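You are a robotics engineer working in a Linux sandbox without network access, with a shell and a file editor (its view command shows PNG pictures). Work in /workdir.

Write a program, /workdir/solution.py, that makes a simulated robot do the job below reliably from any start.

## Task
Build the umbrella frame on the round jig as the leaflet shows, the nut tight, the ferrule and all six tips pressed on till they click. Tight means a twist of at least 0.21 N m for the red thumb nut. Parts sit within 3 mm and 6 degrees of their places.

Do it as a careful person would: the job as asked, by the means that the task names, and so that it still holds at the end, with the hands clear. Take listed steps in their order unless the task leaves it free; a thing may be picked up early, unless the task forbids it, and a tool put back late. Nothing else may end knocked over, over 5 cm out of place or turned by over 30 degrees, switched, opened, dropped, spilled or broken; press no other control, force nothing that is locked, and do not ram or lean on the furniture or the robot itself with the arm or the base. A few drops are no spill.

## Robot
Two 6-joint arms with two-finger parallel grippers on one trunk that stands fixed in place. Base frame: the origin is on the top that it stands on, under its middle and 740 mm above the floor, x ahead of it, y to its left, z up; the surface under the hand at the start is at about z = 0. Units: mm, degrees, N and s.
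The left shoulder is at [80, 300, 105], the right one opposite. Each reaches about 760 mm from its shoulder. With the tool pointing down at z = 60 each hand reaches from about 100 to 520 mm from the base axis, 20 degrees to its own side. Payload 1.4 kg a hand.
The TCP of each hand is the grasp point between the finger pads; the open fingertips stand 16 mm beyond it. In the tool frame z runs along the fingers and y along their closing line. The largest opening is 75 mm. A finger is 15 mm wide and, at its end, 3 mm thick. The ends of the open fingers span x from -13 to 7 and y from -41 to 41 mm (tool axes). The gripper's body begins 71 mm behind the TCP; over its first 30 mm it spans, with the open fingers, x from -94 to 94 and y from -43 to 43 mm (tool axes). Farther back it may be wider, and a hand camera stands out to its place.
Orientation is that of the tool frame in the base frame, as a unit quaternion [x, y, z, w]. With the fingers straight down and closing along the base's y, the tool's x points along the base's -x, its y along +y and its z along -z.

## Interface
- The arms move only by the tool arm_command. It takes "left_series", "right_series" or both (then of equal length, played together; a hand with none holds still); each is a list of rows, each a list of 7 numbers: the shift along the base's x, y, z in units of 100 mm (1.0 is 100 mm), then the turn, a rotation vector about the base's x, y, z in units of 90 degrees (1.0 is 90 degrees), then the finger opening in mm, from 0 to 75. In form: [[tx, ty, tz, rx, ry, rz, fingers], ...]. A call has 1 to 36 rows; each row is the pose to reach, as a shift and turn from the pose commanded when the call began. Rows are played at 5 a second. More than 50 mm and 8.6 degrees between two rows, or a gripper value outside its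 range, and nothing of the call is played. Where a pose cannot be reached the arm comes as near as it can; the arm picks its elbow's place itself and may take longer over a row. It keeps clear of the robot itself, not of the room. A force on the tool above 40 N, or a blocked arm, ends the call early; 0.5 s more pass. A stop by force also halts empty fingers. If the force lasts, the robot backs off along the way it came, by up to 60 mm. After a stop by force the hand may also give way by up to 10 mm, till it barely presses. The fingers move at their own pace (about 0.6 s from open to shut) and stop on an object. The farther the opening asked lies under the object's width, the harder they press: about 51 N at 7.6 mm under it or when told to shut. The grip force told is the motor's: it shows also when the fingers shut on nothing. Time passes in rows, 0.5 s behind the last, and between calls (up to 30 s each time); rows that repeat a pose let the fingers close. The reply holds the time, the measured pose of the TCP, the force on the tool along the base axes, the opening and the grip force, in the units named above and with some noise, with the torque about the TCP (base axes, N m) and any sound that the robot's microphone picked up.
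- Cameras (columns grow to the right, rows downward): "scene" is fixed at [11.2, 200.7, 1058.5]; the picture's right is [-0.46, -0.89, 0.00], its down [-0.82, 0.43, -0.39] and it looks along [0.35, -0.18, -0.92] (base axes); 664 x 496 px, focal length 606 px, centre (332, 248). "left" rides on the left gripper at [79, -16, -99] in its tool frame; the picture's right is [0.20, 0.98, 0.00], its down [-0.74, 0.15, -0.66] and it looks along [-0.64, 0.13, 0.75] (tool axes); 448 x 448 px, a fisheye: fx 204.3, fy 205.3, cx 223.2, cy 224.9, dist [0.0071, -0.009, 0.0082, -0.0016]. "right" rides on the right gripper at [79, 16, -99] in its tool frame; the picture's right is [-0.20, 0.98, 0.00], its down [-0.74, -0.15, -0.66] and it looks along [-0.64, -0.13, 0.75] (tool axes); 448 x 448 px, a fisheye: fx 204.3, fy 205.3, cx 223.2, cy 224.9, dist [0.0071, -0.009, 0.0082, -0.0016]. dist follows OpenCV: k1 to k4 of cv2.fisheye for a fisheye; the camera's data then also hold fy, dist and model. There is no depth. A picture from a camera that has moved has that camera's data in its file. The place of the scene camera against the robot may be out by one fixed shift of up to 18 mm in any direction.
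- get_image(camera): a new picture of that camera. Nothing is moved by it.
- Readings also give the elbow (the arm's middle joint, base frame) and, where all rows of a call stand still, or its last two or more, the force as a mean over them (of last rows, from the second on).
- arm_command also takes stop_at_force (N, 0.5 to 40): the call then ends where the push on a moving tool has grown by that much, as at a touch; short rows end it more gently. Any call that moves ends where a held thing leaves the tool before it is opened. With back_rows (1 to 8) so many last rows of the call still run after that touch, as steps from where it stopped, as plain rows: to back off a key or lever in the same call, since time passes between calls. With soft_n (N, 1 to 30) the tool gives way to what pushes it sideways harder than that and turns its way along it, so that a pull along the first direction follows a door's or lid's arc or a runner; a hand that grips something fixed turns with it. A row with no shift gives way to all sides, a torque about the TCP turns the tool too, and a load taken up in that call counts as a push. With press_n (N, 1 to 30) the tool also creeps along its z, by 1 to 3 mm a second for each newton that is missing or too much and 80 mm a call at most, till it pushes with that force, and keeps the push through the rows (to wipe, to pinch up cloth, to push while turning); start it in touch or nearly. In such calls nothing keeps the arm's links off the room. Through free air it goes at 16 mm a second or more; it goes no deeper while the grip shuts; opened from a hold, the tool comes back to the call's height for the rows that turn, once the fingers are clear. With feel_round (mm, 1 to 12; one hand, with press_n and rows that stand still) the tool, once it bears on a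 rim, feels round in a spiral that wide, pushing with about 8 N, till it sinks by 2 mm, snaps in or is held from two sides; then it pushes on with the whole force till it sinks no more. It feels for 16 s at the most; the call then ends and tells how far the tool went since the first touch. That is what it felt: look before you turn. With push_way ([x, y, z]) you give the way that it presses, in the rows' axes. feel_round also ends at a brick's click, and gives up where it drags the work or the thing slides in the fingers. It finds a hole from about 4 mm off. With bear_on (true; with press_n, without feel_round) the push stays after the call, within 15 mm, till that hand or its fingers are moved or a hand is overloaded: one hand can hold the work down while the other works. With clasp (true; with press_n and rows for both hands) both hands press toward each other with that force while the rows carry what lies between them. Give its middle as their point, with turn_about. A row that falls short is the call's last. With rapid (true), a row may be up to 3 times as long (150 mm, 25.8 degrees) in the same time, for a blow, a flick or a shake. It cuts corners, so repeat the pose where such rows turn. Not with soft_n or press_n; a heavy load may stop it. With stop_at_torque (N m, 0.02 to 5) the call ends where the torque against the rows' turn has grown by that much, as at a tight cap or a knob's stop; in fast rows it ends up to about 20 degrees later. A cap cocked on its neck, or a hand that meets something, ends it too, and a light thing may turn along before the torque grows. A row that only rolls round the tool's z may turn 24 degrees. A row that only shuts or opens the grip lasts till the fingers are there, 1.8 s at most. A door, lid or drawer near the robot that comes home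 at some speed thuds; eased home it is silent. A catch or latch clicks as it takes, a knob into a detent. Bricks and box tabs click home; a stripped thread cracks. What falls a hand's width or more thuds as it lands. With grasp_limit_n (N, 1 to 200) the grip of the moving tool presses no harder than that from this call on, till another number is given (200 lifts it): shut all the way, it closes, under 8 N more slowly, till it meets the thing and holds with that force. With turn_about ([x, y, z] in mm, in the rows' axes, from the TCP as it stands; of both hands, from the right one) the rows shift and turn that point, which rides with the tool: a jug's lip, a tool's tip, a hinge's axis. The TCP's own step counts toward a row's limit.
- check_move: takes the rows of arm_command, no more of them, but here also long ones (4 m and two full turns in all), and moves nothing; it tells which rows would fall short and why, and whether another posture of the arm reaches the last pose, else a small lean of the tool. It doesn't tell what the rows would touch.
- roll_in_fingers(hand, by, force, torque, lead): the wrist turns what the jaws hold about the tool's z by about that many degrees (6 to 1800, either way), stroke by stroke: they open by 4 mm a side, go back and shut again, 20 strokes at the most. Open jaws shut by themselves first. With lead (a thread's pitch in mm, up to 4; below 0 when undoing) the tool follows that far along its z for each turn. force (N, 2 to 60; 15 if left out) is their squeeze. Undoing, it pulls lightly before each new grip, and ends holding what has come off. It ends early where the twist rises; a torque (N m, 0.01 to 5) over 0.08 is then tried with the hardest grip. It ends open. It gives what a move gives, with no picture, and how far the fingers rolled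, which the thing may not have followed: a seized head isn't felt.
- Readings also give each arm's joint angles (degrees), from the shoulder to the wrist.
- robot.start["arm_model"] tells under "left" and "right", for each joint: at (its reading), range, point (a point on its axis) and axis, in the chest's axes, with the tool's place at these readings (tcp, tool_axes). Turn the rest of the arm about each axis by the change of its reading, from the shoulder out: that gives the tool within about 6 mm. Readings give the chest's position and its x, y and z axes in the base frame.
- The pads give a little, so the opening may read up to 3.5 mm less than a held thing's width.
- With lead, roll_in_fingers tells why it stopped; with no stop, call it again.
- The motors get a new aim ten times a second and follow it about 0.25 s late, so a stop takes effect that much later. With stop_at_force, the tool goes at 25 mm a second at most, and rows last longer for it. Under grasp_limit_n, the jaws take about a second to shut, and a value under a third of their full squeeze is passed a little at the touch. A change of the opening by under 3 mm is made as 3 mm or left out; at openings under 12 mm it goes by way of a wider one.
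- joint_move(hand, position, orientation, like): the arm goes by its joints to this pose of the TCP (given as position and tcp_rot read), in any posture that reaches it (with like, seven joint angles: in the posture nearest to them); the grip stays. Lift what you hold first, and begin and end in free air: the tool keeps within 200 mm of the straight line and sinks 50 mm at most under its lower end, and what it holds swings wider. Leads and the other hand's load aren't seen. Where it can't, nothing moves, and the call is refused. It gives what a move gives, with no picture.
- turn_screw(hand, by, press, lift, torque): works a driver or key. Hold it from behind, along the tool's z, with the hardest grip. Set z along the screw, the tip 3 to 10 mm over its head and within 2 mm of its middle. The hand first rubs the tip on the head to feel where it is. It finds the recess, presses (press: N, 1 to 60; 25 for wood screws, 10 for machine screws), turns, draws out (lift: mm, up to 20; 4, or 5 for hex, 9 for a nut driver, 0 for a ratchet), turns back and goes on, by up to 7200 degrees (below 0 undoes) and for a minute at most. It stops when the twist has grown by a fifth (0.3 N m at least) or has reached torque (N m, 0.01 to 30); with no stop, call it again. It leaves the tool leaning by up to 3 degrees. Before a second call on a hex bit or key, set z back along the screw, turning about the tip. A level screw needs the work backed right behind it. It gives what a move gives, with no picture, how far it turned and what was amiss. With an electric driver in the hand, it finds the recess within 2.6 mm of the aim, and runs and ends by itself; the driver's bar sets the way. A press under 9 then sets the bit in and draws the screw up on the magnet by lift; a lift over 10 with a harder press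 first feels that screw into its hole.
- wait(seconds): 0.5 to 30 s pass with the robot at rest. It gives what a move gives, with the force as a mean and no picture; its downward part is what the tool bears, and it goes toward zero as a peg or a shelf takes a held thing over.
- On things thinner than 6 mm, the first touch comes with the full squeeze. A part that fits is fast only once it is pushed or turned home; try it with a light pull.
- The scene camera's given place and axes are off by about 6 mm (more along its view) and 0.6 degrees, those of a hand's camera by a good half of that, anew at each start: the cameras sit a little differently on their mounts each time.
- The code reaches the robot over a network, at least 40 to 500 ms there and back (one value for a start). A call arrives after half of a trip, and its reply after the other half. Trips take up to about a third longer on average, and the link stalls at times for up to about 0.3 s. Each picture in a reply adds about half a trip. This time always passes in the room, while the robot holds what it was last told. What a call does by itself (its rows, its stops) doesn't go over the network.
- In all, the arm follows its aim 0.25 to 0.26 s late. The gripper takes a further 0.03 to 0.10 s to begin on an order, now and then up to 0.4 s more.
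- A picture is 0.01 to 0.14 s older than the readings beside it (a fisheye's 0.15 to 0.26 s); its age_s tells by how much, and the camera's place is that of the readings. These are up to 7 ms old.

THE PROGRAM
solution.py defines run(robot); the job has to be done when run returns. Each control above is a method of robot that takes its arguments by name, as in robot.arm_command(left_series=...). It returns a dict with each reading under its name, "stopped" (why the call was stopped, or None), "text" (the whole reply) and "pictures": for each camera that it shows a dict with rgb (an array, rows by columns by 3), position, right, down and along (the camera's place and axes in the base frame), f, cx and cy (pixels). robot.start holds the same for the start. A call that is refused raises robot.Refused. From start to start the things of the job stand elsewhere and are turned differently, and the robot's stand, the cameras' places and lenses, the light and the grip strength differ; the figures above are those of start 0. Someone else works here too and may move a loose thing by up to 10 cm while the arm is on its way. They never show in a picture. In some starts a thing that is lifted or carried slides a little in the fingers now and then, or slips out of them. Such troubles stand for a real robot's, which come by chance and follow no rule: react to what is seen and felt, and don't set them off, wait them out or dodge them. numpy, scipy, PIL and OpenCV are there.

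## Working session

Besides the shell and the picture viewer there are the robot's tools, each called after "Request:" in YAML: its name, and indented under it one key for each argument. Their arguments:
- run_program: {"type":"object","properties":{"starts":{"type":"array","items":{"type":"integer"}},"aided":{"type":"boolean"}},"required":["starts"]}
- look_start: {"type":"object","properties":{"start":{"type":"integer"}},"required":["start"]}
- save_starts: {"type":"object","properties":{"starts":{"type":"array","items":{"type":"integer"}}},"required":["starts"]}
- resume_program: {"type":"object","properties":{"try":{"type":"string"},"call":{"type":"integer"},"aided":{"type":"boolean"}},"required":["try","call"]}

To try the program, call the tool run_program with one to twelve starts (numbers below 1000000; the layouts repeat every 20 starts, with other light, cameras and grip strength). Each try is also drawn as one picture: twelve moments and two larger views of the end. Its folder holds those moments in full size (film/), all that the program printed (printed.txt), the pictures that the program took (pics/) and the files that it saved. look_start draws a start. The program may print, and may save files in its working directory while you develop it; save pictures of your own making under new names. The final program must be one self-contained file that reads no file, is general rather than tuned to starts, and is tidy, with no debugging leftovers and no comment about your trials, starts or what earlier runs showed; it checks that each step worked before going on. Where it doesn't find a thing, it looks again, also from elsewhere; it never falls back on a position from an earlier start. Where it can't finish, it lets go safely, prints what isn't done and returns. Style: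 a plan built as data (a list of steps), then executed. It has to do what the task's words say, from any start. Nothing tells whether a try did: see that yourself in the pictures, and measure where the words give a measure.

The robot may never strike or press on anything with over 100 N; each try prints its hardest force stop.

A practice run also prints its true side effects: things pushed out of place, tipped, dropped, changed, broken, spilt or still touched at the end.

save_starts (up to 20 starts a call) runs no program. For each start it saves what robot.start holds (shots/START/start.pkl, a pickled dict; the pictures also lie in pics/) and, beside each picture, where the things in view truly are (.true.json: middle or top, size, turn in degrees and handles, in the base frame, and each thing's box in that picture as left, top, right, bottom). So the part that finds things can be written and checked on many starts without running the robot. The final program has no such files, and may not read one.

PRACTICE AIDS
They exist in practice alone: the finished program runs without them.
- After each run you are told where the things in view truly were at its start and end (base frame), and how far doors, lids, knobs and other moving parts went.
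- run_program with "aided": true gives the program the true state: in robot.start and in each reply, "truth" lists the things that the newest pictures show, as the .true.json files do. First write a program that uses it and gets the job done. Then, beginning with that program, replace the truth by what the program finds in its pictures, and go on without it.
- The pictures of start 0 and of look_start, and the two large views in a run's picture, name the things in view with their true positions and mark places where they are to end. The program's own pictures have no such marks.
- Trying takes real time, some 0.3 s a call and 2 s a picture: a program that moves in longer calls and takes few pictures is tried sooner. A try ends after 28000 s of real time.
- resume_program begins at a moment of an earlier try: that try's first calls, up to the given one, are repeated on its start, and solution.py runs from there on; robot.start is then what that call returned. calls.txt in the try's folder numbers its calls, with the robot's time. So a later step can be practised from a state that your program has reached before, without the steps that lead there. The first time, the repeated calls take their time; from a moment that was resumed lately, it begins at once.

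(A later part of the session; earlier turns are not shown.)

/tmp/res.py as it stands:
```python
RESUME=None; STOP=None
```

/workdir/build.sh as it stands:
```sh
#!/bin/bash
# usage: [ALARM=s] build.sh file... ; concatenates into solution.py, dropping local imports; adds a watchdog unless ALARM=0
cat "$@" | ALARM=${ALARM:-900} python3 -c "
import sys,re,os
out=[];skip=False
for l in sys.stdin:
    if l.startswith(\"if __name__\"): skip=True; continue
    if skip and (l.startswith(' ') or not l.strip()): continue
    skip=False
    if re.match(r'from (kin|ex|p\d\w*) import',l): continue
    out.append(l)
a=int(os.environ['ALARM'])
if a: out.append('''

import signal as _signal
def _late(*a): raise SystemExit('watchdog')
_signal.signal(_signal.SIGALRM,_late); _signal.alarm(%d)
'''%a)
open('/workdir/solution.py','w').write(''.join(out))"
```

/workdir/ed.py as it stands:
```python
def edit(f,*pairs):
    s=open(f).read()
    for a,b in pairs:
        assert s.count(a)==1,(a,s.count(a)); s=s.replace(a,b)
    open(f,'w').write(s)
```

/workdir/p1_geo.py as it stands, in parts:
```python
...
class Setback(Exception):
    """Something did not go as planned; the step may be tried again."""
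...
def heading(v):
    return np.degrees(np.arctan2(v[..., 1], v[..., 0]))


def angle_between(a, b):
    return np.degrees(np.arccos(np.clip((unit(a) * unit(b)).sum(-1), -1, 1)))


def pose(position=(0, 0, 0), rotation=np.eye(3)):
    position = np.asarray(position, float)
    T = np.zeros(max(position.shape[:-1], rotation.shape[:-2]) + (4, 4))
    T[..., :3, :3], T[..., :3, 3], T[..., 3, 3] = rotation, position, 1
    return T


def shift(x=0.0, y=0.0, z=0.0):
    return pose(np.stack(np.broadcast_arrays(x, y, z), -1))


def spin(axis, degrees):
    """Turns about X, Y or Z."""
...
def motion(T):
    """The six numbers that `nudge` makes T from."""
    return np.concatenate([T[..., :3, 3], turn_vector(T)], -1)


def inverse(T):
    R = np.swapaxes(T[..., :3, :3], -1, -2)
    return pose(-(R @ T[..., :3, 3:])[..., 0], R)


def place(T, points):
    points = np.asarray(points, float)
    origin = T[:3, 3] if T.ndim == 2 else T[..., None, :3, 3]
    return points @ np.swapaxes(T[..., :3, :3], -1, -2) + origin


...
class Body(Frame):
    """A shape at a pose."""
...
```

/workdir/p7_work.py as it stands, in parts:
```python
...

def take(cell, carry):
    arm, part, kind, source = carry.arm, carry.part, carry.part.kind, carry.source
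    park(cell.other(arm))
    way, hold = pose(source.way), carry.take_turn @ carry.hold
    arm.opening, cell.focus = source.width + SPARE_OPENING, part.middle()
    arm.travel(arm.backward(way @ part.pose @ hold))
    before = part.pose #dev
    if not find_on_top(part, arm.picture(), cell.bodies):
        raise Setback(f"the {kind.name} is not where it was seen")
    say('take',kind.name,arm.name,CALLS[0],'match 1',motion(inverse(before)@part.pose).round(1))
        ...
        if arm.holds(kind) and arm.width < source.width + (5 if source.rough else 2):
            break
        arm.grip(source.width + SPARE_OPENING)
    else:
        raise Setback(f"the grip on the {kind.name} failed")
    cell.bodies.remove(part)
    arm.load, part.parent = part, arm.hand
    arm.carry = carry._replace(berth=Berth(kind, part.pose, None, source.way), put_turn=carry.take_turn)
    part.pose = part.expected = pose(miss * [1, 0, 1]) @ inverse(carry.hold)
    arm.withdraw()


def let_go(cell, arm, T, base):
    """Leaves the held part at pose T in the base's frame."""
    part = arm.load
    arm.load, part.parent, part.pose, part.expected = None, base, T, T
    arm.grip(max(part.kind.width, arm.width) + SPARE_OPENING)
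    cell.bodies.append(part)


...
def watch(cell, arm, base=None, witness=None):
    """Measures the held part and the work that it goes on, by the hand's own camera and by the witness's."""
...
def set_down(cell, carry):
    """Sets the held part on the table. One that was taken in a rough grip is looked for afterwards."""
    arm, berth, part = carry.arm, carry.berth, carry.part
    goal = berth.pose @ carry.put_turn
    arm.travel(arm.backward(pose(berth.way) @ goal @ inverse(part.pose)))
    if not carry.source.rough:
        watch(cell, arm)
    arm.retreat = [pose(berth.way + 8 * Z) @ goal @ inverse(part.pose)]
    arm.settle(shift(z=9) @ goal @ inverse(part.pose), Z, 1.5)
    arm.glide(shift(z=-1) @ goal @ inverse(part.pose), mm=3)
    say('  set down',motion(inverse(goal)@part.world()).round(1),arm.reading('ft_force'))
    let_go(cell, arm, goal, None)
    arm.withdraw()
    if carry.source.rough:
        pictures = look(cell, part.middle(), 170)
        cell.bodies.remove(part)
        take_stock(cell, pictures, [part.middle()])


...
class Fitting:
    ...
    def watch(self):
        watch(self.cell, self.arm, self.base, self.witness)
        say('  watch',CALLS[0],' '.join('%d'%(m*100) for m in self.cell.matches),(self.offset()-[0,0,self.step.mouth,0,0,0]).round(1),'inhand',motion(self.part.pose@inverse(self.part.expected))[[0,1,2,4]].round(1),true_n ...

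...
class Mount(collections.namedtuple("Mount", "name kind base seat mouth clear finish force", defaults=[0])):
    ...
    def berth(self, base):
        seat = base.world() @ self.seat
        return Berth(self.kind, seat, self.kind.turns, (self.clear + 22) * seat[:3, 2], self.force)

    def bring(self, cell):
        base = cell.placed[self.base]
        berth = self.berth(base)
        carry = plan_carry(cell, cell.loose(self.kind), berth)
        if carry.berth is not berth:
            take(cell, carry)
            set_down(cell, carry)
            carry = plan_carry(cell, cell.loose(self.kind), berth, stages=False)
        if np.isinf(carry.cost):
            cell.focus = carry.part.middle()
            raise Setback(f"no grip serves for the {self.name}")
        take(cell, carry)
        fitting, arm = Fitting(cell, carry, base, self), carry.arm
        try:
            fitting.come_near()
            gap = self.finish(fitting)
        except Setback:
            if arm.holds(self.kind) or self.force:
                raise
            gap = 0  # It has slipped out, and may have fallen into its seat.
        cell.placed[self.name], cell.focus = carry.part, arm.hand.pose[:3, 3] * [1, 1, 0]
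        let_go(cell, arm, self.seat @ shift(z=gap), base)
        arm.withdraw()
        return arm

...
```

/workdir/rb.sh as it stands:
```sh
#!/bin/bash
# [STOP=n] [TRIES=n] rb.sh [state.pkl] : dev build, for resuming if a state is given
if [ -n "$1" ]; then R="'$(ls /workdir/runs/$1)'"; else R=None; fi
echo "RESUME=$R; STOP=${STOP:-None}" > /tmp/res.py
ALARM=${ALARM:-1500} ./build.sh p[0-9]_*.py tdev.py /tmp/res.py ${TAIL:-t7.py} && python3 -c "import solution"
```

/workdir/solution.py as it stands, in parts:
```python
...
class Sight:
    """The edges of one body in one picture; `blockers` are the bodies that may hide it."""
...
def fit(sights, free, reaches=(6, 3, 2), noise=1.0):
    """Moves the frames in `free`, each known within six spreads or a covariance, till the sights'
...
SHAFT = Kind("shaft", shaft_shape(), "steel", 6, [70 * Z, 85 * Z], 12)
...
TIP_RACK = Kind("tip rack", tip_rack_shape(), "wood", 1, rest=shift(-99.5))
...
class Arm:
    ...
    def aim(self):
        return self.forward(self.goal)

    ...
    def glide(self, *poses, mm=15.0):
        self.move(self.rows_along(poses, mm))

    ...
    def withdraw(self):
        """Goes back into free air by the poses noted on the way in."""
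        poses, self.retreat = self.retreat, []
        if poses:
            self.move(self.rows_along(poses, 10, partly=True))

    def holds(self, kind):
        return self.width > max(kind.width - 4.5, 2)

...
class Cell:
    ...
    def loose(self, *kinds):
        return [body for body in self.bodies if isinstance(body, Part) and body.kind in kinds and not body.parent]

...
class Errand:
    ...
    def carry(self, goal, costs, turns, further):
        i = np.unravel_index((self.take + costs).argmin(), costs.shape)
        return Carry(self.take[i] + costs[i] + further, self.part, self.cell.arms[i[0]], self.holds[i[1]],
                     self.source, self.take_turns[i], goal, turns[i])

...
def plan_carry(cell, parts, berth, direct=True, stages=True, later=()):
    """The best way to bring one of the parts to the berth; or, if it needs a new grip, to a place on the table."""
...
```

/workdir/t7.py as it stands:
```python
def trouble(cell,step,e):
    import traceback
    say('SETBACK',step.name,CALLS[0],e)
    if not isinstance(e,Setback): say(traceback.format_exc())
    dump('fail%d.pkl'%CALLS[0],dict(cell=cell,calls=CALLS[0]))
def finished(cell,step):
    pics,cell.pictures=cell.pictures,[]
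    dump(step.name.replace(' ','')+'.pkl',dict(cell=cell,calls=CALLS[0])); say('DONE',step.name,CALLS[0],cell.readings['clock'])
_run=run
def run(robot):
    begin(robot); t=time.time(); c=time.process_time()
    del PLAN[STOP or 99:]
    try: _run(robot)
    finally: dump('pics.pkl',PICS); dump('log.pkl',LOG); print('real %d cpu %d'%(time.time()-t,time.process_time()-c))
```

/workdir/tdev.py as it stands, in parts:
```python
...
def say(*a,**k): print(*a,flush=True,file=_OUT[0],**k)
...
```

```bash
cd /workdir && cp p7_work.py old/p7_054.py && python3 - <<'E'
from ed import edit
edit('p7_work.py',
('''def take(cell, carry):
''','''def loosen(cell, arm):
    """Stands the held shaft straight in its holder, in which it jams if it leans, and lifts it a little
    to see that the rack stays down."""
    berth, (rack,) = arm.carry.berth, cell.loose(TIP_RACK)
    leaning, berth.pose = berth.pose, pose(place(berth.pose, 9 * Z)) @ spin(Z, heading(berth.pose[:, 0])) @ shift(z=-9)
    straight = berth.pose @ inverse(leaning) @ arm.aim()
    say('  lean %.1f'%angle_between(leaning[:3,2],Z))
    if NOFIX and not arm.shunned: straight=arm.aim() #dev
    arm.retreat = [pose(berth.way + 8 * Z) @ straight]
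    arm.glide(straight, shift(z=15) @ straight, mm=1.5)
    picture, matches = arm.picture(), []
    for rise in 0, 15:
        guess = Body(rack.shape, shift(*berth.pose[:2, 3], rise) @ spin(Z, heading(rack.pose[:, 0])))
        sight = Sight(picture, guess, [*picture.robot, arm.load])
        fit([sight], {guess: (1.5, 1.5, 1.5, 1, 2, 2)}, (5, 3, 2))
        say('  rack',CALLS[0],rise,len(sight.points),'%.2f'%sight.match,motion(inverse(guess.expected)@guess.pose).round(1))
        matches.append(sight.match if len(sight.points) > 15 else 0)
    if matches[1] > max(matches[0] + 0.1, 0.6):
        arm.glide(straight, mm=2)
        let_go(cell, arm, berth.pose, None)
        raise Setback("the rack comes along with the shaft")


def take(cell, carry):
'''),
('''    part.pose = part.expected = pose(miss * [1, 0, 1]) @ inverse(carry.hold)
    arm.withdraw()
''','''    part.pose = part.expected = pose(miss * [1, 0, 1]) @ inverse(carry.hold)
    if kind is SHAFT:
        loosen(cell, arm)
    arm.withdraw()
'''),
('''    if not carry.source.rough:
        watch(cell, arm)
    arm.retreat''','''    try:
        if not carry.source.rough:
            watch(cell, arm)
    except Setback:
        if not arm.holds(part.kind):
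            raise
        part.pose = part.expected
    arm.retreat'''),
('''        carry = plan_carry(cell, cell.loose(self.kind), berth)
''','''        carry = plan_carry(cell, cell.loose(self.kind), berth, stages=self.kind is not SHAFT)
'''))
E
grep -n "expected" p1_geo.py; cat tdev.py | head -40; sed -i 's/^def trouble/NOFIX=False\ndef trouble/' t7.py; STOP=2 ./rb.sh; grep -n "NOFIX" solution.py
```

```text
102:    """A pose, in the base frame or in a parent frame; measurements start from the `expected` one."""
105:        self.pose, self.expected, self.parent = pose, pose, parent
import pickle,time,io,sys,os
_OUT=[None]
def say(*a,**k): print(*a,flush=True,file=_OUT[0],**k)
class _P(pickle.Pickler):
    def persistent_id(s,o):
        if isinstance(o,Kind): return ('kind',o.name)
        if isinstance(o,type) and globals().get(o.__name__) is o and o.__name__ not in ('Rotation','ConvexHull'): return ('class',o.__name__)
        if type(o).__name__=='function' and globals().get(o.__name__) is o: return ('class',o.__name__)
        if isinstance(o,Shape):
            for v in list(globals().values()):
                if isinstance(v,Kind) and v.shape is o: return ('shape',v.name)
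        if o is _ROBOT[0]: return ('robot',)
_ROBOT=[object()]; CALLS=[0]; LOG=[]
def dump(name,obj):
    for p in PICS: p.tints=None
    with open(name,'wb') as f: _P(f).dump(obj)
def undump(name,robot=None):
    kinds={v.name:v for v in globals().values() if isinstance(v,Kind)}
    class U(pickle.Unpickler):
        def persistent_load(s,p): return kinds[p[1]] if p[0]=='kind' else kinds[p[1]].shape if p[0]=='shape' else globals()[p[1]] if p[0]=='class' else robot
    with open(name,'rb') as f: return U(f).load()
_call=Cell.call
def _counted(self,control,**a):
    CALLS[0]+=1
    r=_call(self,control,**a)
    if r.get('truth'): TRUTH[0]=r['truth']['things'] if isinstance(r['truth'],dict) else r['truth']
    LOG.append((CALLS[0],control,{k:v for k,v in a.items()},{k:v for k,v in r.items() if k!='pictures'}))
    return r
Cell.call=_counted
PICS=[]
_picture=Arm.picture
def _kept(self):
    p=_picture(self); p.call=CALLS[0]; PICS.append(p); return p
Arm.picture=_kept
def begin(robot):
    cv2.setNumThreads(1); np.set_printoptions(precision=2,suppress=True,linewidth=170); _ROBOT[0]=robot; _OUT[0]=open('say.txt','w')
def resume(robot,path):
    st=undump(path,robot); CALLS[0]=st['calls']; st['cell'].readings={**st['cell'].readings,**robot.start}
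    for a in st['cell'].arms:
        if not hasattr(a,'lens'): a.claims=[]; a.lens=Picture(pickle.load(open('/workdir/shots/0/start.pkl','rb'))['pictures'][a.name],np.eye(4))
1722:    if NOFIX and not arm.shunned: straight=arm.aim() #dev
2498:NOFIX=False
```

Request:
run_program:
  starts: [153,173,233,333,113,123,124,127]

```text
start 153: the program ran to its end; ended at 158 s after 84 calls; force stops 0; side effects: none; picture: runs/055_start153/film.png
truly, at the start (base frame, mm): umbrella shaft middle [478.0, 369.0, 81.0], turned -95.0 degrees; black runner middle [429.0, 66.0, 16.0], turned -73.0 degrees; cream spacer middle [253.0, 117.0, 10.0], turned -75.0 degrees; white crown middle [630.0, 206.0, 8.0], turned 85.0 degrees; black rib middle [291.0, -249.0, 20.0], turned 92.0 degrees; black rib middle [329.0, -251.0, 20.0], turned 92.0 degrees; black rib middle [367.0, -252.0, 20.0], turned 92.0 degrees; black rib middle [405.0, -245.0, 20.0], turned 92.0 degrees; black rib middle [443.0, -247.0, 20.0], turned 92.0 degrees; black rib middle [481.0, -249.0, 20.0], turned 92.0 degrees; black cover middle [317.0, 195.0, 4.0], turned 76.0 degrees; blue washer middle [375.0, 407.0, 4.0], turned 83.0 degrees; yellow tip middle [476.0, 318.0, 16.0], turned -94.0 degrees; yellow tip middle [474.0, 285.0, 16.0], turned -94.0 degrees; yellow tip middle [471.0, 252.0, 16.0], turned -94.0 degrees; yellow tip middle [469.0, 219.0, 16.0], turned -94.0 degrees
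truly, at the end (base frame, mm): umbrella shaft middle [360.0, -50.0, 85.0], turned -149.0 degrees; black runner middle [429.0, 66.0, 16.0], turned -73.0 degrees; cream spacer middle [253.0, 117.0, 10.0], turned -75.0 degrees; white crown middle [630.0, 206.0, 8.0], turned 85.0 degrees; black rib middle [291.0, -249.0, 20.0], turned 92.0 degrees; black rib middle [329.0, -251.0, 20.0], turned 92.0 degrees; black rib middle [367.0, -252.0, 20.0], turned 92.0 degrees; black rib middle [405.0, -245.0, 20.0], turned 92.0 degrees; black rib middle [443.0, -247.0, 20.0], turned 92.0 degrees; black rib middle [481.0, -249.0, 20.0], turned 92.0 degrees; black cover middle [317.0, 195.0, 4.0], turned 76.0 degrees; blue washer middle [375.0, 407.0, 4.0], turned 83.0 degrees; yellow tip middle [474.0, 320.0, 16.0], turned -93.0 degrees; yellow tip middle [472.0, 287.0, 16.0], turned -93.0 degrees; yellow tip middle [470.0, 254.0, 16.0], turned -93.0 degrees; yellow tip middle [468.0, 221.0, 16.0], turned -93.0 degrees
The umbrella frame is built.
real 154 cpu 28

start 173: the program ran to its end; ended at 153 s after 82 calls; force stops 0; side effects: none; picture: runs/055_start173/film.png
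truly, at the start (base frame, mm): umbrella shaft middle [478.0, 369.0, 81.0], turned -95.0 degrees; black runner middle [429.0, 66.0, 16.0], turned -73.0 degrees; cream spacer middle [253.0, 117.0, 10.0], turned -75.0 degrees; white crown middle [630.0, 206.0, 8.0], turned 85.0 degrees; black rib middle [291.0, -249.0, 20.0], turned 92.0 degrees; black rib middle [329.0, -251.0, 20.0], turned 92.0 degrees; black rib middle [367.0, -252.0, 20.0], turned 92.0 degrees; black rib middle [405.0, -245.0, 20.0], turned 92.0 degrees; black rib middle [443.0, -247.0, 20.0], turned 92.0 degrees; black rib middle [481.0, -249.0, 20.0], turned 92.0 degrees; black cover middle [317.0, 195.0, 4.0], turned 76.0 degrees; blue washer middle [375.0, 407.0, 4.0], turned 83.0 degrees; yellow tip middle [476.0, 318.0, 16.0], turned -94.0 degrees; yellow tip middle [474.0, 285.0, 16.0], turned -94.0 degrees; yellow tip middle [471.0, 252.0, 16.0], turned -94.0 degrees; yellow tip middle [469.0, 219.0, 16.0], turned -94.0 degrees
truly, at the end (base frame, mm): umbrella shaft middle [360.0, -50.0, 85.0], turned -150.0 degrees; black runner middle [429.0, 66.0, 16.0], turned -73.0 degrees; cream spacer middle [253.0, 117.0, 10.0], turned -75.0 degrees; black rib middle [291.0, -249.0, 20.0], turned 92.0 degrees; black rib middle [329.0, -251.0, 20.0], turned 92.0 degrees; black rib middle [367.0, -252.0, 20.0], turned 92.0 degrees; black rib middle [405.0, -245.0, 20.0], turned 92.0 degrees; black rib middle [443.0, -247.0, 20.0], turned 92.0 degrees; black rib middle [481.0, -249.0, 20.0], turned 92.0 degrees; black cover middle [317.0, 195.0, 4.0], turned 76.0 degrees; blue washer middle [375.0, 407.0, 4.0], turned 83.0 degrees; yellow tip middle [474.0, 319.0, 16.0], turned -93.0 degrees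; yellow tip middle [472.0, 286.0, 16.0], turned -93.0 degrees; yellow tip middle [470.0, 253.0, 16.0], turned -93.0 degrees; yellow tip middle [468.0, 220.0, 16.0], turned -93.0 degrees; red thumb nut middle [219.0, -183.0, 7.0], turned -74.0 degrees
The umbrella frame is built.
real 153 cpu 27

start 233: the program ran to its end; ended at 172 s after 83 calls; force stops 0; side effects: none; picture: runs/055_start233/film.png
truly, at the start (base frame, mm): umbrella shaft middle [478.0, 368.0, 81.0], turned -95.0 degrees; black runner middle [429.0, 66.0, 16.0], turned -73.0 degrees; cream spacer middle [253.0, 117.0, 10.0], turned -75.0 degrees; white crown middle [630.0, 206.0, 8.0], turned 85.0 degrees; black rib middle [291.0, -249.0, 20.0], turned 92.0 degrees; black rib middle [329.0, -251.0, 20.0], turned 92.0 degrees; black rib middle [367.0, -252.0, 20.0], turned 92.0 degrees; black rib middle [405.0, -245.0, 20.0], turned 92.0 degrees; black rib middle [443.0, -247.0, 20.0], turned 92.0 degrees; black rib middle [481.0, -249.0, 20.0], turned 92.0 degrees; black cover middle [317.0, 195.0, 4.0], turned 76.0 degrees; blue washer middle [375.0, 407.0, 4.0], turned 83.0 degrees; yellow tip middle [476.0, 318.0, 16.0], turned -94.0 degrees; yellow tip middle [474.0, 285.0, 16.0], turned -94.0 degrees; yellow tip middle [471.0, 252.0, 16.0], turned -94.0 degrees; yellow tip middle [469.0, 219.0, 16.0], turned -94.0 degrees
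truly, at the end (base frame, mm): umbrella shaft middle [360.0, -50.0, 85.0], turned -150.0 degrees; black runner middle [429.0, 66.0, 16.0], turned -73.0 degrees; cream spacer middle [253.0, 117.0, 10.0], turned -75.0 degrees; white crown middle [630.0, 206.0, 8.0], turned 85.0 degrees; black rib middle [291.0, -249.0, 20.0], turned 92.0 degrees; black rib middle [329.0, -251.0, 20.0], turned 92.0 degrees; black rib middle [367.0, -252.0, 20.0], turned 92.0 degrees; black rib middle [405.0, -245.0, 20.0], turned 92.0 degrees; black rib middle [443.0, -247.0, 20.0], turned 92.0 degrees; black rib middle [481.0, -249.0, 20.0], turned 92.0 degrees; black cover middle [317.0, 195.0, 4.0], turned 76.0 degrees; blue washer middle [375.0, 407.0, 4.0], turned 83.0 degrees; yellow tip middle [473.0, 318.0, 16.0], turned -93.0 degrees; yellow tip middle [471.0, 285.0, 16.0], turned -93.0 degrees; yellow tip middle [470.0, 252.0, 16.0], turned -93.0 degrees; yellow tip middle [468.0, 219.0, 16.0], turned -93.0 degrees
The umbrella frame is built.
real 158 cpu 27

start 333: the program ran to its end; ended at 145 s after 76 calls; force stops 0; side effects: none; picture: runs/055_start333/film.png
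truly, at the start (base frame, mm): umbrella shaft middle [478.0, 369.0, 81.0], turned -95.0 degrees; black runner middle [429.0, 66.0, 16.0], turned -73.0 degrees; cream spacer middle [253.0, 117.0, 10.0], turned -75.0 degrees; white crown middle [630.0, 206.0, 8.0], turned 85.0 degrees; black rib middle [291.0, -249.0, 20.0], turned 92.0 degrees; black rib middle [329.0, -251.0, 20.0], turned 92.0 degrees; black rib middle [367.0, -252.0, 20.0], turned 92.0 degrees; black rib middle [405.0, -245.0, 20.0], turned 92.0 degrees; black rib middle [443.0, -247.0, 20.0], turned 92.0 degrees; black rib middle [481.0, -249.0, 20.0], turned 92.0 degrees; black cover middle [317.0, 195.0, 4.0], turned 76.0 degrees; blue washer middle [375.0, 407.0, 4.0], turned 83.0 degrees; yellow tip middle [476.0, 318.0, 16.0], turned -94.0 degrees; yellow tip middle [474.0, 285.0, 16.0], turned -94.0 degrees; yellow tip middle [471.0, 252.0, 16.0], turned -94.0 degrees; yellow tip middle [469.0, 219.0, 16.0], turned -94.0 degrees
truly, at the end (base frame, mm): umbrella shaft middle [360.0, -50.0, 85.0], turned -150.0 degrees; black runner middle [429.0, 66.0, 16.0], turned -73.0 degrees; cream spacer middle [253.0, 117.0, 10.0], turned -75.0 degrees; white crown middle [630.0, 206.0, 8.0], turned 85.0 degrees; black rib middle [291.0, -249.0, 20.0], turned 92.0 degrees; black rib middle [329.0, -251.0, 20.0], turned 92.0 degrees; black rib middle [367.0, -252.0, 20.0], turned 92.0 degrees; black rib middle [405.0, -245.0, 20.0], turned 92.0 degrees; black rib middle [443.0, -247.0, 20.0], turned 92.0 degrees; black rib middle [481.0, -249.0, 20.0], turned 92.0 degrees; black cover middle [317.0, 195.0, 4.0], turned 76.0 degrees; blue washer middle [375.0, 407.0, 4.0], turned 83.0 degrees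; yellow tip middle [473.0, 319.0, 16.0], turned -93.0 degrees; yellow tip middle [471.0, 286.0, 16.0], turned -93.0 degrees; yellow tip middle [470.0, 253.0, 16.0], turned -93.0 degrees; yellow tip middle [468.0, 220.0, 16.0], turned -93.0 degrees
The umbrella frame is built.
real 139 cpu 26

start 113: the program ran to its end; ended at 176 s after 79 calls; force stops 0; side effects: none; picture: runs/055_start113/film.png
truly, at the start (base frame, mm): umbrella shaft middle [478.0, 369.0, 81.0], turned -95.0 degrees; black runner middle [429.0, 66.0, 16.0], turned -73.0 degrees; cream spacer middle [253.0, 117.0, 10.0], turned -75.0 degrees; white crown middle [630.0, 206.0, 8.0], turned 85.0 degrees; black rib middle [291.0, -249.0, 20.0], turned 92.0 degrees; black rib middle [329.0, -251.0, 20.0], turned 92.0 degrees; black rib middle [367.0, -252.0, 20.0], turned 92.0 degrees; black rib middle [405.0, -245.0, 20.0], turned 92.0 degrees; black rib middle [443.0, -247.0, 20.0], turned 92.0 degrees; black rib middle [481.0, -249.0, 20.0], turned 92.0 degrees; black cover middle [317.0, 195.0, 4.0], turned 76.0 degrees; blue washer middle [375.0, 407.0, 4.0], turned 83.0 degrees; yellow tip middle [476.0, 318.0, 16.0], turned -94.0 degrees; yellow tip middle [474.0, 285.0, 16.0], turned -94.0 degrees; yellow tip middle [472.0, 252.0, 16.0], turned -94.0 degrees; yellow tip middle [469.0, 219.0, 16.0], turned -94.0 degrees
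truly, at the end (base frame, mm): umbrella shaft middle [360.0, -50.0, 85.0], turned -149.0 degrees; black runner middle [429.0, 66.0, 16.0], turned -73.0 degrees; cream spacer middle [253.0, 117.0, 10.0], turned -75.0 degrees; white crown middle [630.0, 206.0, 8.0], turned 85.0 degrees; black rib middle [291.0, -249.0, 20.0], turned 92.0 degrees; black rib middle [329.0, -251.0, 20.0], turned 92.0 degrees; black rib middle [367.0, -252.0, 20.0], turned 92.0 degrees; black rib middle [405.0, -245.0, 20.0], turned 92.0 degrees; black rib middle [443.0, -247.0, 20.0], turned 92.0 degrees; black rib middle [481.0, -249.0, 20.0], turned 92.0 degrees; black cover middle [317.0, 195.0, 4.0], turned 76.0 degrees; blue washer middle [375.0, 407.0, 4.0], turned 83.0 degrees; yellow tip middle [474.0, 319.0, 16.0], turned -93.0 degrees; yellow tip middle [472.0, 286.0, 16.0], turned -93.0 degrees; yellow tip middle [470.0, 253.0, 16.0], turned -93.0 degrees; yellow tip middle [468.0, 220.0, 16.0], turned -93.0 degrees
The umbrella frame is built.
real 154 cpu 25

start 123: the program ran to its end; ended at 167 s after 77 calls; force stops 0; side effects: none; picture: runs/055_start123/film.png
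truly, at the start (base frame, mm): umbrella shaft middle [366.0, 216.0, 81.0], turned -90.0 degrees; black runner middle [207.0, -23.0, 16.0], turned -21.0 degrees; cream spacer middle [285.0, 175.0, 10.0], turned 79.0 degrees; white crown middle [136.0, 83.0, 8.0], turned 47.0 degrees; black rib middle [198.0, -432.0, 20.0], turned 117.0 degrees; black rib middle [233.0, -417.0, 20.0], turned 117.0 degrees; black rib middle [269.0, -403.0, 20.0], turned 117.0 degrees; black rib middle [300.0, -381.0, 20.0], turned 117.0 degrees; black rib middle [335.0, -366.0, 20.0], turned 117.0 degrees; black rib middle [370.0, -352.0, 20.0], turned 117.0 degrees; black cover middle [226.0, 171.0, 4.0], turned 100.0 degrees; blue washer middle [483.0, 3.0, 4.0], turned -173.0 degrees; yellow tip middle [367.0, 171.0, 16.0], turned -90.0 degrees; yellow tip middle [367.0, 138.0, 16.0], turned -90.0 degrees; yellow tip middle [367.0, 105.0, 16.0], turned -90.0 degrees; yellow tip middle [367.0, 72.0, 16.0], turned -90.0 degrees
truly, at the end (base frame, mm): umbrella shaft middle [360.0, -150.0, 85.0], turned -150.0 degrees; black runner middle [207.0, -23.0, 16.0], turned -21.0 degrees; cream spacer middle [285.0, 175.0, 10.0], turned 79.0 degrees; white crown middle [136.0, 83.0, 8.0], turned 47.0 degrees; black rib middle [198.0, -432.0, 20.0], turned 117.0 degrees; black rib middle [233.0, -417.0, 20.0], turned 117.0 degrees; black rib middle [269.0, -403.0, 20.0], turned 117.0 degrees; black rib middle [300.0, -381.0, 20.0], turned 117.0 degrees; black rib middle [335.0, -366.0, 20.0], turned 117.0 degrees; black rib middle [370.0, -352.0, 20.0], turned 117.0 degrees; black cover middle [226.0, 171.0, 4.0], turned 100.0 degrees; blue washer middle [483.0, 3.0, 4.0], turned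 -173.0 degrees; yellow tip middle [366.0, 171.0, 16.0], turned -90.0 degrees; yellow tip middle [367.0, 138.0, 16.0], turned -90.0 degrees; yellow tip middle [367.0, 105.0, 16.0], turned -90.0 degrees; yellow tip middle [367.0, 72.0, 16.0], turned -90.0 degrees
The umbrella frame is built.
real 153 cpu 28

start 124: the program ran to its end; ended at 165 s after 77 calls; force stops 0; side effects: none; picture: runs/055_start124/film.png
truly, at the start (base frame, mm): umbrella shaft middle [434.0, 383.0, 81.0], turned -104.0 degrees; black runner middle [309.0, 79.0, 16.0], turned 150.0 degrees; cream spacer middle [431.0, 117.0, 10.0], turned 18.0 degrees; white crown middle [95.0, 81.0, 8.0], turned -157.0 degrees; black rib middle [242.0, -379.0, 20.0], turned 109.0 degrees; black rib middle [279.0, -370.0, 20.0], turned 109.0 degrees; black rib middle [316.0, -361.0, 20.0], turned 109.0 degrees; black rib middle [350.0, -343.0, 20.0], turned 109.0 degrees; black rib middle [387.0, -334.0, 20.0], turned 109.0 degrees; black rib middle [424.0, -324.0, 20.0], turned 109.0 degrees; black cover middle [175.0, 188.0, 4.0], turned 5.0 degrees; blue washer middle [580.0, 213.0, 4.0], turned -142.0 degrees; yellow tip middle [424.0, 339.0, 16.0], turned -104.0 degrees; yellow tip middle [416.0, 307.0, 16.0], turned -104.0 degrees; yellow tip middle [408.0, 275.0, 16.0], turned -104.0 degrees; yellow tip middle [400.0, 243.0, 16.0], turned -104.0 degrees
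truly, at the end (base frame, mm): umbrella shaft middle [360.0, -50.0, 85.0], turned -150.0 degrees; black runner middle [309.0, 79.0, 16.0], turned 150.0 degrees; cream spacer middle [431.0, 117.0, 10.0], turned 18.0 degrees; white crown middle [95.0, 81.0, 8.0], turned -157.0 degrees; black rib middle [242.0, -379.0, 20.0], turned 109.0 degrees; black rib middle [279.0, -370.0, 20.0], turned 109.0 degrees; black rib middle [316.0, -361.0, 20.0], turned 109.0 degrees; black rib middle [350.0, -343.0, 20.0], turned 109.0 degrees; black rib middle [387.0, -334.0, 20.0], turned 109.0 degrees; black rib middle [424.0, -324.0, 20.0], turned 109.0 degrees; black cover middle [175.0, 188.0, 4.0], turned 5.0 degrees; blue washer middle [580.0, 213.0, 4.0], turned -142.0 degrees; yellow tip middle [424.0, 339.0, 16.0], turned -104.0 degrees; yellow tip middle [416.0, 307.0, 16.0], turned -104.0 degrees; yellow tip middle [408.0, 275.0, 16.0], turned -104.0 degrees; yellow tip middle [400.0, 243.0, 16.0], turned -104.0 degrees
The umbrella frame is built.
real 156 cpu 30

start 127: the program ran to its end; ended at 171 s after 78 calls; force stops 0; side effects: none; picture: runs/055_start127/film.png
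truly, at the start (base frame, mm): umbrella shaft middle [454.0, 326.0, 81.0], turned -91.0 degrees; black runner middle [614.0, 314.0, 16.0], turned -87.0 degrees; cream spacer middle [366.0, 81.0, 10.0], turned -85.0 degrees; white crown middle [228.0, 137.0, 8.0], turned -34.0 degrees; black rib middle [269.0, -308.0, 20.0], turned 89.0 degrees; black rib middle [307.0, -311.0, 20.0], turned 89.0 degrees; black rib middle [345.0, -315.0, 20.0], turned 89.0 degrees; black rib middle [383.0, -309.0, 20.0], turned 89.0 degrees; black rib middle [421.0, -313.0, 20.0], turned 89.0 degrees; black rib middle [459.0, -316.0, 20.0], turned 89.0 degrees; black cover middle [312.0, 328.0, 4.0], turned -117.0 degrees; blue washer middle [192.0, -137.0, 4.0], turned -168.0 degrees; yellow tip middle [455.0, 281.0, 16.0], turned -91.0 degrees; yellow tip middle [454.0, 248.0, 16.0], turned -91.0 degrees; yellow tip middle [453.0, 215.0, 16.0], turned -91.0 degrees; yellow tip middle [453.0, 182.0, 16.0], turned -91.0 degrees
truly, at the end (base frame, mm): umbrella shaft middle [360.0, -50.0, 85.0], turned -150.0 degrees; black runner middle [614.0, 314.0, 16.0], turned -87.0 degrees; cream spacer middle [366.0, 81.0, 10.0], turned -85.0 degrees; white crown middle [228.0, 137.0, 8.0], turned -34.0 degrees; black rib middle [269.0, -308.0, 20.0], turned 89.0 degrees; black rib middle [307.0, -311.0, 20.0], turned 89.0 degrees; black rib middle [345.0, -315.0, 20.0], turned 89.0 degrees; black rib middle [383.0, -309.0, 20.0], turned 89.0 degrees; black rib middle [421.0, -313.0, 20.0], turned 89.0 degrees; black rib middle [459.0, -316.0, 20.0], turned 89.0 degrees; black cover middle [312.0, 328.0, 4.0], turned -117.0 degrees; blue washer middle [192.0, -137.0, 4.0], turned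 -168.0 degrees; yellow tip middle [454.0, 280.0, 16.0], turned -91.0 degrees; yellow tip middle [453.0, 247.0, 16.0], turned -91.0 degrees; yellow tip middle [453.0, 214.0, 16.0], turned -91.0 degrees; yellow tip middle [452.0, 181.0, 16.0], turned -91.0 degrees
The umbrella frame is built.
real 152 cpu 27
```

```bash
cd /workdir && for r in runs/055_*; do echo == $r; grep -v "DONE look\|witness\|low \|first tilt" $r/say.txt | cut -c1-130; done | head -120
```

```text
== runs/055_start113
take shaft left 52 match 1 [-0.7 -2.7  1.  -0.2  0.3 -0.5]
  miss [-1.1 -0.8 -0.4] width 11.3 F [0.8, -0.5, 0.1]
  lean 5.0
  rack 59 0 123 0.78 [ 0.8 -0.8 -1.7  0.7  0.9  1. ]
  rack 59 15 122 0.25 [ 0.8  0.8  1.2  0.1  0.9 -0.8]
  watch 65 89 84 93 93 [-2.4  4.4 10.7  0.3  1.4  0.3] inhand [ 0.9 -0.3 -2.4 -0.5] 
  watch 68 89 78 92 92 [ 1.   0.9  4.2  0.7  0.  -0.1] inhand [ 0.4 -0.2 -1.8  0.3] 
  enter [-0.1  0.2 -6.5 -0.1 -0.   0.2] [-0.2, 0.2, 0.8] []
  watch 73 82 79 92 92 [-0.2  0.4 -6.3 -0.   0.1  0.2] inhand [ 0.4 -0.2 -1.9  0.3] 
  home [-0.3  0.6 -0.  -0.   0.1  0.2] [0.6, -0.4, 3.5] []
  after 77 0.78 143 [ 0.  -0.5 -0.8  0.4  0.   0.6]
DONE shaft 78 170.4
== runs/055_start123
take shaft left 52 match 1 [-0.1 -0.3  1.1 -0.2  0.5 -0.5]
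  miss [-0.5 -0.5 -0.6] width 11.0 F [0.3, 1.6, 0.6]
  lean 0.2
  rack 57 0 143 0.94 [-0.1 -0.6 -0.8 -0.3  0.  -0.3]
  rack 57 15 135 0.24 [-0.4  1.1  1.1 -0.2  0.5 -2.6]
  watch 63 83 91 95 93 [-0.7  3.4  5.8  1.   0.6  0.4] inhand [ 0.2 -0.4 -0.7 -0.3] 
  watch 66 86 91 94 94 [ 1.1 -0.   2.7  0.3  0.  -0.1] inhand [ 0.  -0.4 -0.7 -0.1] 
  enter [-0.7 -0.  -6.8  0.  -0.1 -0.1] [1.8, -2.2, 1.7] []
  watch 71 87 93 94 94 [-0.4 -0.1 -6.8 -0.   0.1 -0.2] inhand [ 0.1 -0.4 -0.6 -0.1] 
  home [-0.4 -0.4  0.  -0.4  0.1  0.1] [2.5, -1.8, 1.3] []
  after 75 0.89 144 [-0.2  0.   0.   0.1  0.1 -0. ]
DONE shaft 76 161.0
== runs/055_start124
take shaft left 52 match 1 [ 2.1  3.7 -0.4 -0.  -0.1  0.8]
  miss [-1.   0.  -0.4] width 10.8 F [-1.9, -1.5, -0.2]
  lean 0.7
  rack 57 0 148 0.61 [ 0.3 -3.  -0.6 -0.1 -0.   1.6]
  rack 57 15 144 0.25 [-0.8  0.  -0.3  0.   0.3  0.9]
  SLID [ 2.8 -0.4 -4.9  0.2 -0.   0.1] 0.54 0.80
  watch 63 88 77 95 92 [-2.3  6.  13.8  0.6  0.5 -0.2] inhand [-0.1 -0.  -0.   0.1] 
  watch 66 91 77 96 91 [ 1.6  0.6  4.3  0.  -0.2  0.2] inhand [-0. -0. -0. -0.] 
  enter [ 0.1 -0.1 -7.6  0.1 -0.1 -0.1] [2.0, -1.1, 1.5] []
  watch 71 93 76 94 90 [-0.2 -0.2 -7.9  0.4  0.1  0. ] inhand [-0.2 -0.   0.2  0.2] 
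  home [-1.1 -0.  -0.5  0.5  0.1  0. ] [1.5, -0.7, 2.5] []
  after 75 0.87 144 [-0.2  0.   0.3 -0.4  0.   0. ]
DONE shaft 76 157.1
== runs/055_start127
take shaft left 52 match 1 [-0.8 -1.3  0.8 -0.1  0.2  0.3]
  miss [-0.9 -0.  -1.1] width 11.1 F [1.5, 0.4, 1.8]
  lean 0.3
  rack 58 0 139 0.95 [-0.2 -0.1 -1.  -0.4 -0.3  0.2]
  rack 58 15 131 0.25 [-0.8  1.5  1.3 -0.2  0.4 -2. ]
  watch 64 91 75 94 91 [-2.   2.1 12.9 -0.2  0.1  0.1] inhand [-0.2 -0.3 -0.8 -0.6] 
  watch 67 91 68 96 91 [1.8 0.3 4.1 0.2 0.1 0. ] inhand [-0.2 -0.3 -0.7 -0.6] 
  enter [-0.5 -0.2 -7.9 -0.2  0.  -0. ] [-1.3, 0.5, 0.9] []
  watch 72 95 78 95 91 [-0.1 -0.1 -7.8 -0.1  0.   0.1] inhand [-0.3 -0.3 -0.8 -0.5] 
  home [ 0.3 -0.5 -0.2 -0.  -0.1  0.2] [1.3, -0.4, 2.8] []
  after 76 0.82 143 [-0.1 -0.1  0.  -0.1  0.  -0.1]
DONE shaft 77 166.4
== runs/055_start153
take shaft left 52 match 1 [ 0.7 -0.5 -1.3  0.1  0.3  0. ]
  miss [ 0.8 -0.1  0.2] width 11.1 F [-1.4, 0.4, 0.6]
  lean 5.0
  rack 57 0 126 0.80 [ 0.5 -1.8 -2.2  1.1  0.6  0.6]
  rack 57 15 128 0.24 [ 0.5  0.4  0.9  0.3  0.9 -1.1]
  register 63 28 0.67 -> 0.75 [-0.1  1.2  1.7 -0.4 -0.1  0.3]
  SLID [-1.1 -0.3 -4.4  0.1  0.1 -0.7] 0.54 0.86
  watch 63 93 80 94 90 [-2.3  5.  15.   0.5  0.9  0.2] inhand [-0.  -0.  -0.1 -0. ] 
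  watch 66 96 76 92 93 [ 0.7 -0.1  3.9  0.2  0.3  0.2] inhand [ 0.1 -0.1 -0.2  0.2] 
  enter [ 0.4 -0.2 -2.1 -0.  -0.2 -0. ] [0.4, 0.5, 3.5] []
  watch 70 93 75 94 89 [-0.  -0.2 -1.9  0.2 -0.2  0. ] inhand [-0.1 -0.  -0.2  0.5] 
  watch 73 94 77 94 90 [0.  1.  4.3 0.1 0.1 0.2] inhand [-0.  -0.  -0.3  0.5] 
  enter [ 0.5  0.2 -7.6  0.  -0.   0.3] [0.1, 0.1, 1.8] []
  watch 78 94 82 93 89 [ 0.1 -0.  -7.3  0.   0.   0.2] inhand [-0.  -0.  -0.3  0.5] 
  home [-0.5 -0.3  0.3  0.  -0.   0.2] [-0.2, 0.9, 2.2] []
  after 82 0.92 146 [ 0.1 -0.  -0.  -0.  -0.   0.4]
DONE shaft 83 154.0
== runs/055_start173
take shaft left 52 match 1 [ 0.  -3.1  0.5 -0.1  0.  -0.3]
  miss [ 0.6 -0.3 -0.1] width 10.9 F [-1.0, -1.0, 0.0]
  lean 5.0
  rack 57 0 125 0.81 [ 1.3 -0.8 -1.9  0.8  0.8  0.8]
  rack 57 15 120 0.25 [-0.5  0.9  1.  -0.3  0.9 -1. ]
  watch 63 89 84 93 91 [-3.5  1.9 13.4  0.8  1.3  0.1] inhand [-0.1 -0.4 -1.2 -0.1] 
  watch 67 88 87 91 93 [-0.4 -0.5  4.4 -0.   0.2 -0. ] inhand [-0.1 -0.5 -1.4 -0.1] 
  enter [-0.9 -5.1 -0.6 -0.9  0.2 -0.2] [-0.6, 0.8, 4.3] []
  SLID [ 0.1 -0.5 -1.6  0.2  2.  -0.8] 0.60 0.84
  watch 70 88 85 91 93 [-0.1 -1.5 -0.4  1.2  0.2 -0.1] inhand [-0.1 -0.1  0.   0.1] 
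  watch 73 90 80 93 94 [-0.3  0.1  4.  -0.  -0.1  0.1] inhand [-0.  -0.1  0.1  0.1] 
  enter [ 0.4  0.2 -7.8  0.2 -0.1  0.2] [-0.4, -0.5, 0.6] []
  watch 76 88 90 89 94 [-0.  -0.3 -8.2 -0.1 -0.   0. ] inhand [ 0.1 -0.   0.1 -0. ] 
  home [-0.7 -0.1 -0.3 -0.1 -0.   0. ] [-1.0, 2.3, 5.4] []
  after 80 0.86 146 [ 0.1 -0.2 -0.1 -0.4 -0.2  0. ]
DONE shaft 81 147.2
== runs/055_start233
take shaft left 52 match 1 [-0.2 -2.4 -0.3 -0.2  0.6 -1. ]
  miss [-0.2 -0.1  0.1] width 11.1 F [0.5, 0.0, 1.2]
  lean 4.0
  rack 57 0 128 0.82 [ 1.3 -1.8 -2.2  0.8  1.1  1.3]
  rack 57 15 122 0.27 [ 1.1  0.5  0.5  0.2  1.3 -0.3]
  watch 63 91 71 94 92 [-3.   4.9 13.2  1.4  1.4  0.2] inhand [-0.1  0.  -1.5  0.5] 
  watch 66 91 71 93 89 [ 1.1 -1.   2.9 -0.5 -0.   0. ] inhand [ 0.   0.  -1.5  0.3] 
  enter [ 0.8 -2.1 -1.  -0.7 -0.2 -0.1] [-1.1, 0.7, 3.7] []
  SLID [ 0.6 -0.1 -2.5 -0.   0.2 -0.6] 0.79 0.84
  watch 71 93 78 92 90 [ 0.7 -1.2 -0.5 -0.7 -0.5  0.3] inhand [-0. -0.  0.  0.] 
  watch 74 95 82 92 91 [-0.4  0.5  4.7  0.3 -0.1 -0.2] inhand [-0.2 -0.   0.1  0.1] 
  enter [ 0.3  0.  -8.   0.4 -0.1 -0. ] [-0.5, -0.2, -0.6] []
  watch 77 87 83 92 90 [-0.1 -0.3 -8.1  0.3 -0.  -0.2] inhand [-0.1  0.  -0.  -0. ] 
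  home [-0.5 -0.2  0.1  0.3 -0.  -0.2] [-0.1, -0.3, 3.0] []
  after 81 0.78 145 [-0.1 -0.1 -0.1 -0.4 -0.   0.1]
DONE shaft 82 166.6
== runs/055_start333
take shaft left 52 match 1 [ 0.3 -0.7 -2.7 -0.1  0.6 -1.4]
  miss [ 0.9 -0.7  0.2] width 11.0 F [0.7, 0.2, 1.7]
  lean 5.3
  rack 57 0 131 0.44 [ 1.1 -1.  -1.4  0.5  0.3 -1.2]
  rack 57 15 131 0.14 [-1.3  0.1 -0.  -0.  -0.2 -0.3]
  SLID [-0.3 -0.4 -4.5  0.   0.2 -0.5] 0.59 0.85
  watch 63 92 74 87 86 [-2.3  6.8 14.4  0.9  0.9  0.4] inhand [ 0.  -0.  -0.2 -0.1] 
  watch 66 86 86 85 85 [-0.1 -0.8  3.9 -0.   0.2  0. ] inhand [ 0.1 -0.1 -0.3 -0.1] 
  enter [ 0.1 -0.  -8.2 -0.2  0.1  0.2] [0.4, -0.3, 0.1] []
  watch 70 85 86 82 82 [ 0.1 -0.  -8.3 -0.2  0.1  0.1] inhand [ 0.3 -0.  -0.4 -0.2] 
  home [ 0.7  0.1  0.1 -0.3  0.1  0. ] [-0.5, -0.1, 1.1] []
  after 74 0.83 145 [-0.  -0.3 -0.1 -0.4 -0.   0.4]
DONE shaft 75 140.5
```

```bash
cd /workdir && sed -i 's/^NOFIX=False/NOFIX=True/' t7.py; STOP=2 ./rb.sh; grep -n "^NOFIX" solution.py
```

```text
2498:NOFIX=True
```

Request:
run_program:
  starts: [153,173,333]

```text
start 153: the program ran to its end; ended at 492 s after 245 calls; force stops 0; side effects: none; picture: runs/056_start153/film.png
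truly, at the start (base frame, mm): umbrella shaft middle [478.0, 369.0, 81.0], turned -95.0 degrees; black runner middle [429.0, 66.0, 16.0], turned -73.0 degrees; cream spacer middle [253.0, 117.0, 10.0], turned -75.0 degrees; white crown middle [630.0, 206.0, 8.0], turned 85.0 degrees; black rib middle [291.0, -249.0, 20.0], turned 92.0 degrees; black rib middle [329.0, -251.0, 20.0], turned 92.0 degrees; black rib middle [367.0, -252.0, 20.0], turned 92.0 degrees; black rib middle [405.0, -245.0, 20.0], turned 92.0 degrees; black rib middle [443.0, -247.0, 20.0], turned 92.0 degrees; black rib middle [481.0, -249.0, 20.0], turned 92.0 degrees; black cover middle [317.0, 195.0, 4.0], turned 76.0 degrees; blue washer middle [375.0, 407.0, 4.0], turned 83.0 degrees; yellow tip middle [476.0, 318.0, 16.0], turned -94.0 degrees; yellow tip middle [474.0, 285.0, 16.0], turned -94.0 degrees; yellow tip middle [471.0, 252.0, 16.0], turned -94.0 degrees; yellow tip middle [469.0, 219.0, 16.0], turned -94.0 degrees
truly, at the end (base frame, mm): umbrella shaft middle [482.0, 366.0, 71.0], turned -96.0 degrees; black runner middle [482.0, 34.0, 16.0], turned -1.0 degrees; cream spacer middle [253.0, 117.0, 10.0], turned -75.0 degrees; white crown middle [630.0, 206.0, 8.0], turned 85.0 degrees; black rib middle [291.0, -249.0, 20.0], turned 92.0 degrees; black rib middle [329.0, -251.0, 20.0], turned 92.0 degrees; black rib middle [367.0, -252.0, 20.0], turned 92.0 degrees; black rib middle [405.0, -245.0, 20.0], turned 92.0 degrees; black rib middle [443.0, -247.0, 20.0], turned 92.0 degrees; black rib middle [481.0, -249.0, 20.0], turned 92.0 degrees; black cover middle [317.0, 195.0, 4.0], turned 76.0 degrees; blue washer middle [375.0, 407.0, 4.0], turned 83.0 degrees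; yellow tip middle [349.0, 17.0, 16.0], turned -122.0 degrees; yellow tip middle [436.0, -27.0, 16.0], turned -13.0 degrees; yellow tip middle [398.0, -35.0, 16.0], turned 105.0 degrees; yellow tip middle [405.0, -87.0, 16.0], turned -41.0 degrees
shaft: the shaft does not show in the hand
shaft: the left arm was stopped: stopped in row 10 (left hand): the arm was blocked; the commanded pose is now the measured one
shaft: the tip was not found
shaft: the tip was not found
shaft: the tip was not found
Not done: shaft
real 293 cpu 76

start 173: the program ran to its end; ended at 402 s after 204 calls; force stops 0; side effects: none; picture: runs/056_start173/film.png
truly, at the start (base frame, mm): umbrella shaft middle [478.0, 369.0, 81.0], turned -95.0 degrees; black runner middle [429.0, 66.0, 16.0], turned -73.0 degrees; cream spacer middle [253.0, 117.0, 10.0], turned -75.0 degrees; white crown middle [630.0, 206.0, 8.0], turned 85.0 degrees; black rib middle [291.0, -249.0, 20.0], turned 92.0 degrees; black rib middle [329.0, -251.0, 20.0], turned 92.0 degrees; black rib middle [367.0, -252.0, 20.0], turned 92.0 degrees; black rib middle [405.0, -245.0, 20.0], turned 92.0 degrees; black rib middle [443.0, -247.0, 20.0], turned 92.0 degrees; black rib middle [481.0, -249.0, 20.0], turned 92.0 degrees; black cover middle [317.0, 195.0, 4.0], turned 76.0 degrees; blue washer middle [375.0, 407.0, 4.0], turned 83.0 degrees; yellow tip middle [476.0, 318.0, 16.0], turned -94.0 degrees; yellow tip middle [474.0, 285.0, 16.0], turned -94.0 degrees; yellow tip middle [471.0, 252.0, 16.0], turned -94.0 degrees; yellow tip middle [469.0, 219.0, 16.0], turned -94.0 degrees
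truly, at the end (base frame, mm): umbrella shaft middle [481.0, 367.0, 71.0], turned -96.0 degrees; black runner middle [443.0, 56.0, 16.0], turned -65.0 degrees; cream spacer middle [253.0, 117.0, 10.0], turned -75.0 degrees; white crown middle [630.0, 206.0, 8.0], turned 85.0 degrees; black rib middle [291.0, -249.0, 20.0], turned 92.0 degrees; black rib middle [329.0, -251.0, 20.0], turned 92.0 degrees; black rib middle [367.0, -252.0, 20.0], turned 92.0 degrees; black rib middle [405.0, -245.0, 20.0], turned 92.0 degrees; black rib middle [443.0, -247.0, 20.0], turned 92.0 degrees; black rib middle [481.0, -249.0, 20.0], turned 92.0 degrees; black cover middle [317.0, 195.0, 4.0], turned 76.0 degrees; blue washer middle [375.0, 407.0, 4.0], turned 83.0 degrees; yellow tip middle [508.0, -6.0, 6.0], turned 17.0 degrees; yellow tip middle [518.0, 37.0, 6.0], turned -178.0 degrees; yellow tip middle [446.0, -28.0, 16.0], turned 165.0 degrees; yellow tip middle [419.0, -26.0, 16.0], turned 50.0 degrees
shaft: the shaft does not show in the hand
shaft: the left arm was stopped: stopped in row 10 (left hand): the arm was blocked; the commanded pose is now the measured one
shaft: the left arm was stopped: stopped in row 3 (left hand): the arm was blocked; the commanded pose is now the measured one
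shaft: the tip was not found
shaft: the left arm was stopped: stopped in row 3 (left hand): the arm was blocked; the commanded pose is now the measured one
Not done: shaft
real 268 cpu 70

start 333: the program ran to its end; ended at 395 s after 193 calls; force stops 0; side effects: none; picture: runs/056_start333/film.png
truly, at the start (base frame, mm): umbrella shaft middle [478.0, 369.0, 81.0], turned -95.0 degrees; black runner middle [429.0, 66.0, 16.0], turned -73.0 degrees; cream spacer middle [253.0, 117.0, 10.0], turned -75.0 degrees; white crown middle [630.0, 206.0, 8.0], turned 85.0 degrees; black rib middle [291.0, -249.0, 20.0], turned 92.0 degrees; black rib middle [329.0, -251.0, 20.0], turned 92.0 degrees; black rib middle [367.0, -252.0, 20.0], turned 92.0 degrees; black rib middle [405.0, -245.0, 20.0], turned 92.0 degrees; black rib middle [443.0, -247.0, 20.0], turned 92.0 degrees; black rib middle [481.0, -249.0, 20.0], turned 92.0 degrees; black cover middle [317.0, 195.0, 4.0], turned 76.0 degrees; blue washer middle [375.0, 407.0, 4.0], turned 83.0 degrees; yellow tip middle [476.0, 318.0, 16.0], turned -94.0 degrees; yellow tip middle [474.0, 285.0, 16.0], turned -94.0 degrees; yellow tip middle [471.0, 252.0, 16.0], turned -94.0 degrees; yellow tip middle [469.0, 219.0, 16.0], turned -94.0 degrees
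truly, at the end (base frame, mm): umbrella shaft middle [387.0, 359.0, 8.0], turned -56.0 degrees; black runner middle [471.0, 35.0, 16.0], turned -24.0 degrees; cream spacer middle [253.0, 117.0, 10.0], turned -75.0 degrees; white crown middle [630.0, 206.0, 8.0], turned 85.0 degrees; black rib middle [291.0, -249.0, 20.0], turned 92.0 degrees; black rib middle [329.0, -251.0, 20.0], turned 92.0 degrees; black rib middle [367.0, -252.0, 20.0], turned 92.0 degrees; black rib middle [405.0, -245.0, 20.0], turned 92.0 degrees; black rib middle [443.0, -247.0, 20.0], turned 92.0 degrees; black rib middle [481.0, -249.0, 20.0], turned 92.0 degrees; black cover middle [317.0, 195.0, 4.0], turned 76.0 degrees; blue washer middle [378.0, 451.0, 4.0], turned 85.0 degrees; yellow tip middle [424.0, -24.0, 16.0], turned 117.0 degrees; yellow tip middle [385.0, -78.0, 16.0], turned -142.0 degrees; yellow tip middle [370.0, -86.0, 16.0], turned 24.0 degrees; yellow tip middle [328.0, -112.0, 16.0], turned -130.0 degrees
shaft: the shaft does not show in the hand
shaft: the left arm was stopped: stopped in row 10 (left hand): the arm was blocked; the commanded pose is now the measured one
shaft: the left arm was stopped: row 11 (row 11: joint 4 at its end (1 is at the shoulder); short by 4.0 mm and 1.0 degrees)
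shaft: the tip was not found
shaft: the tip was not found
Not done: shaft
real 255 cpu 62
```

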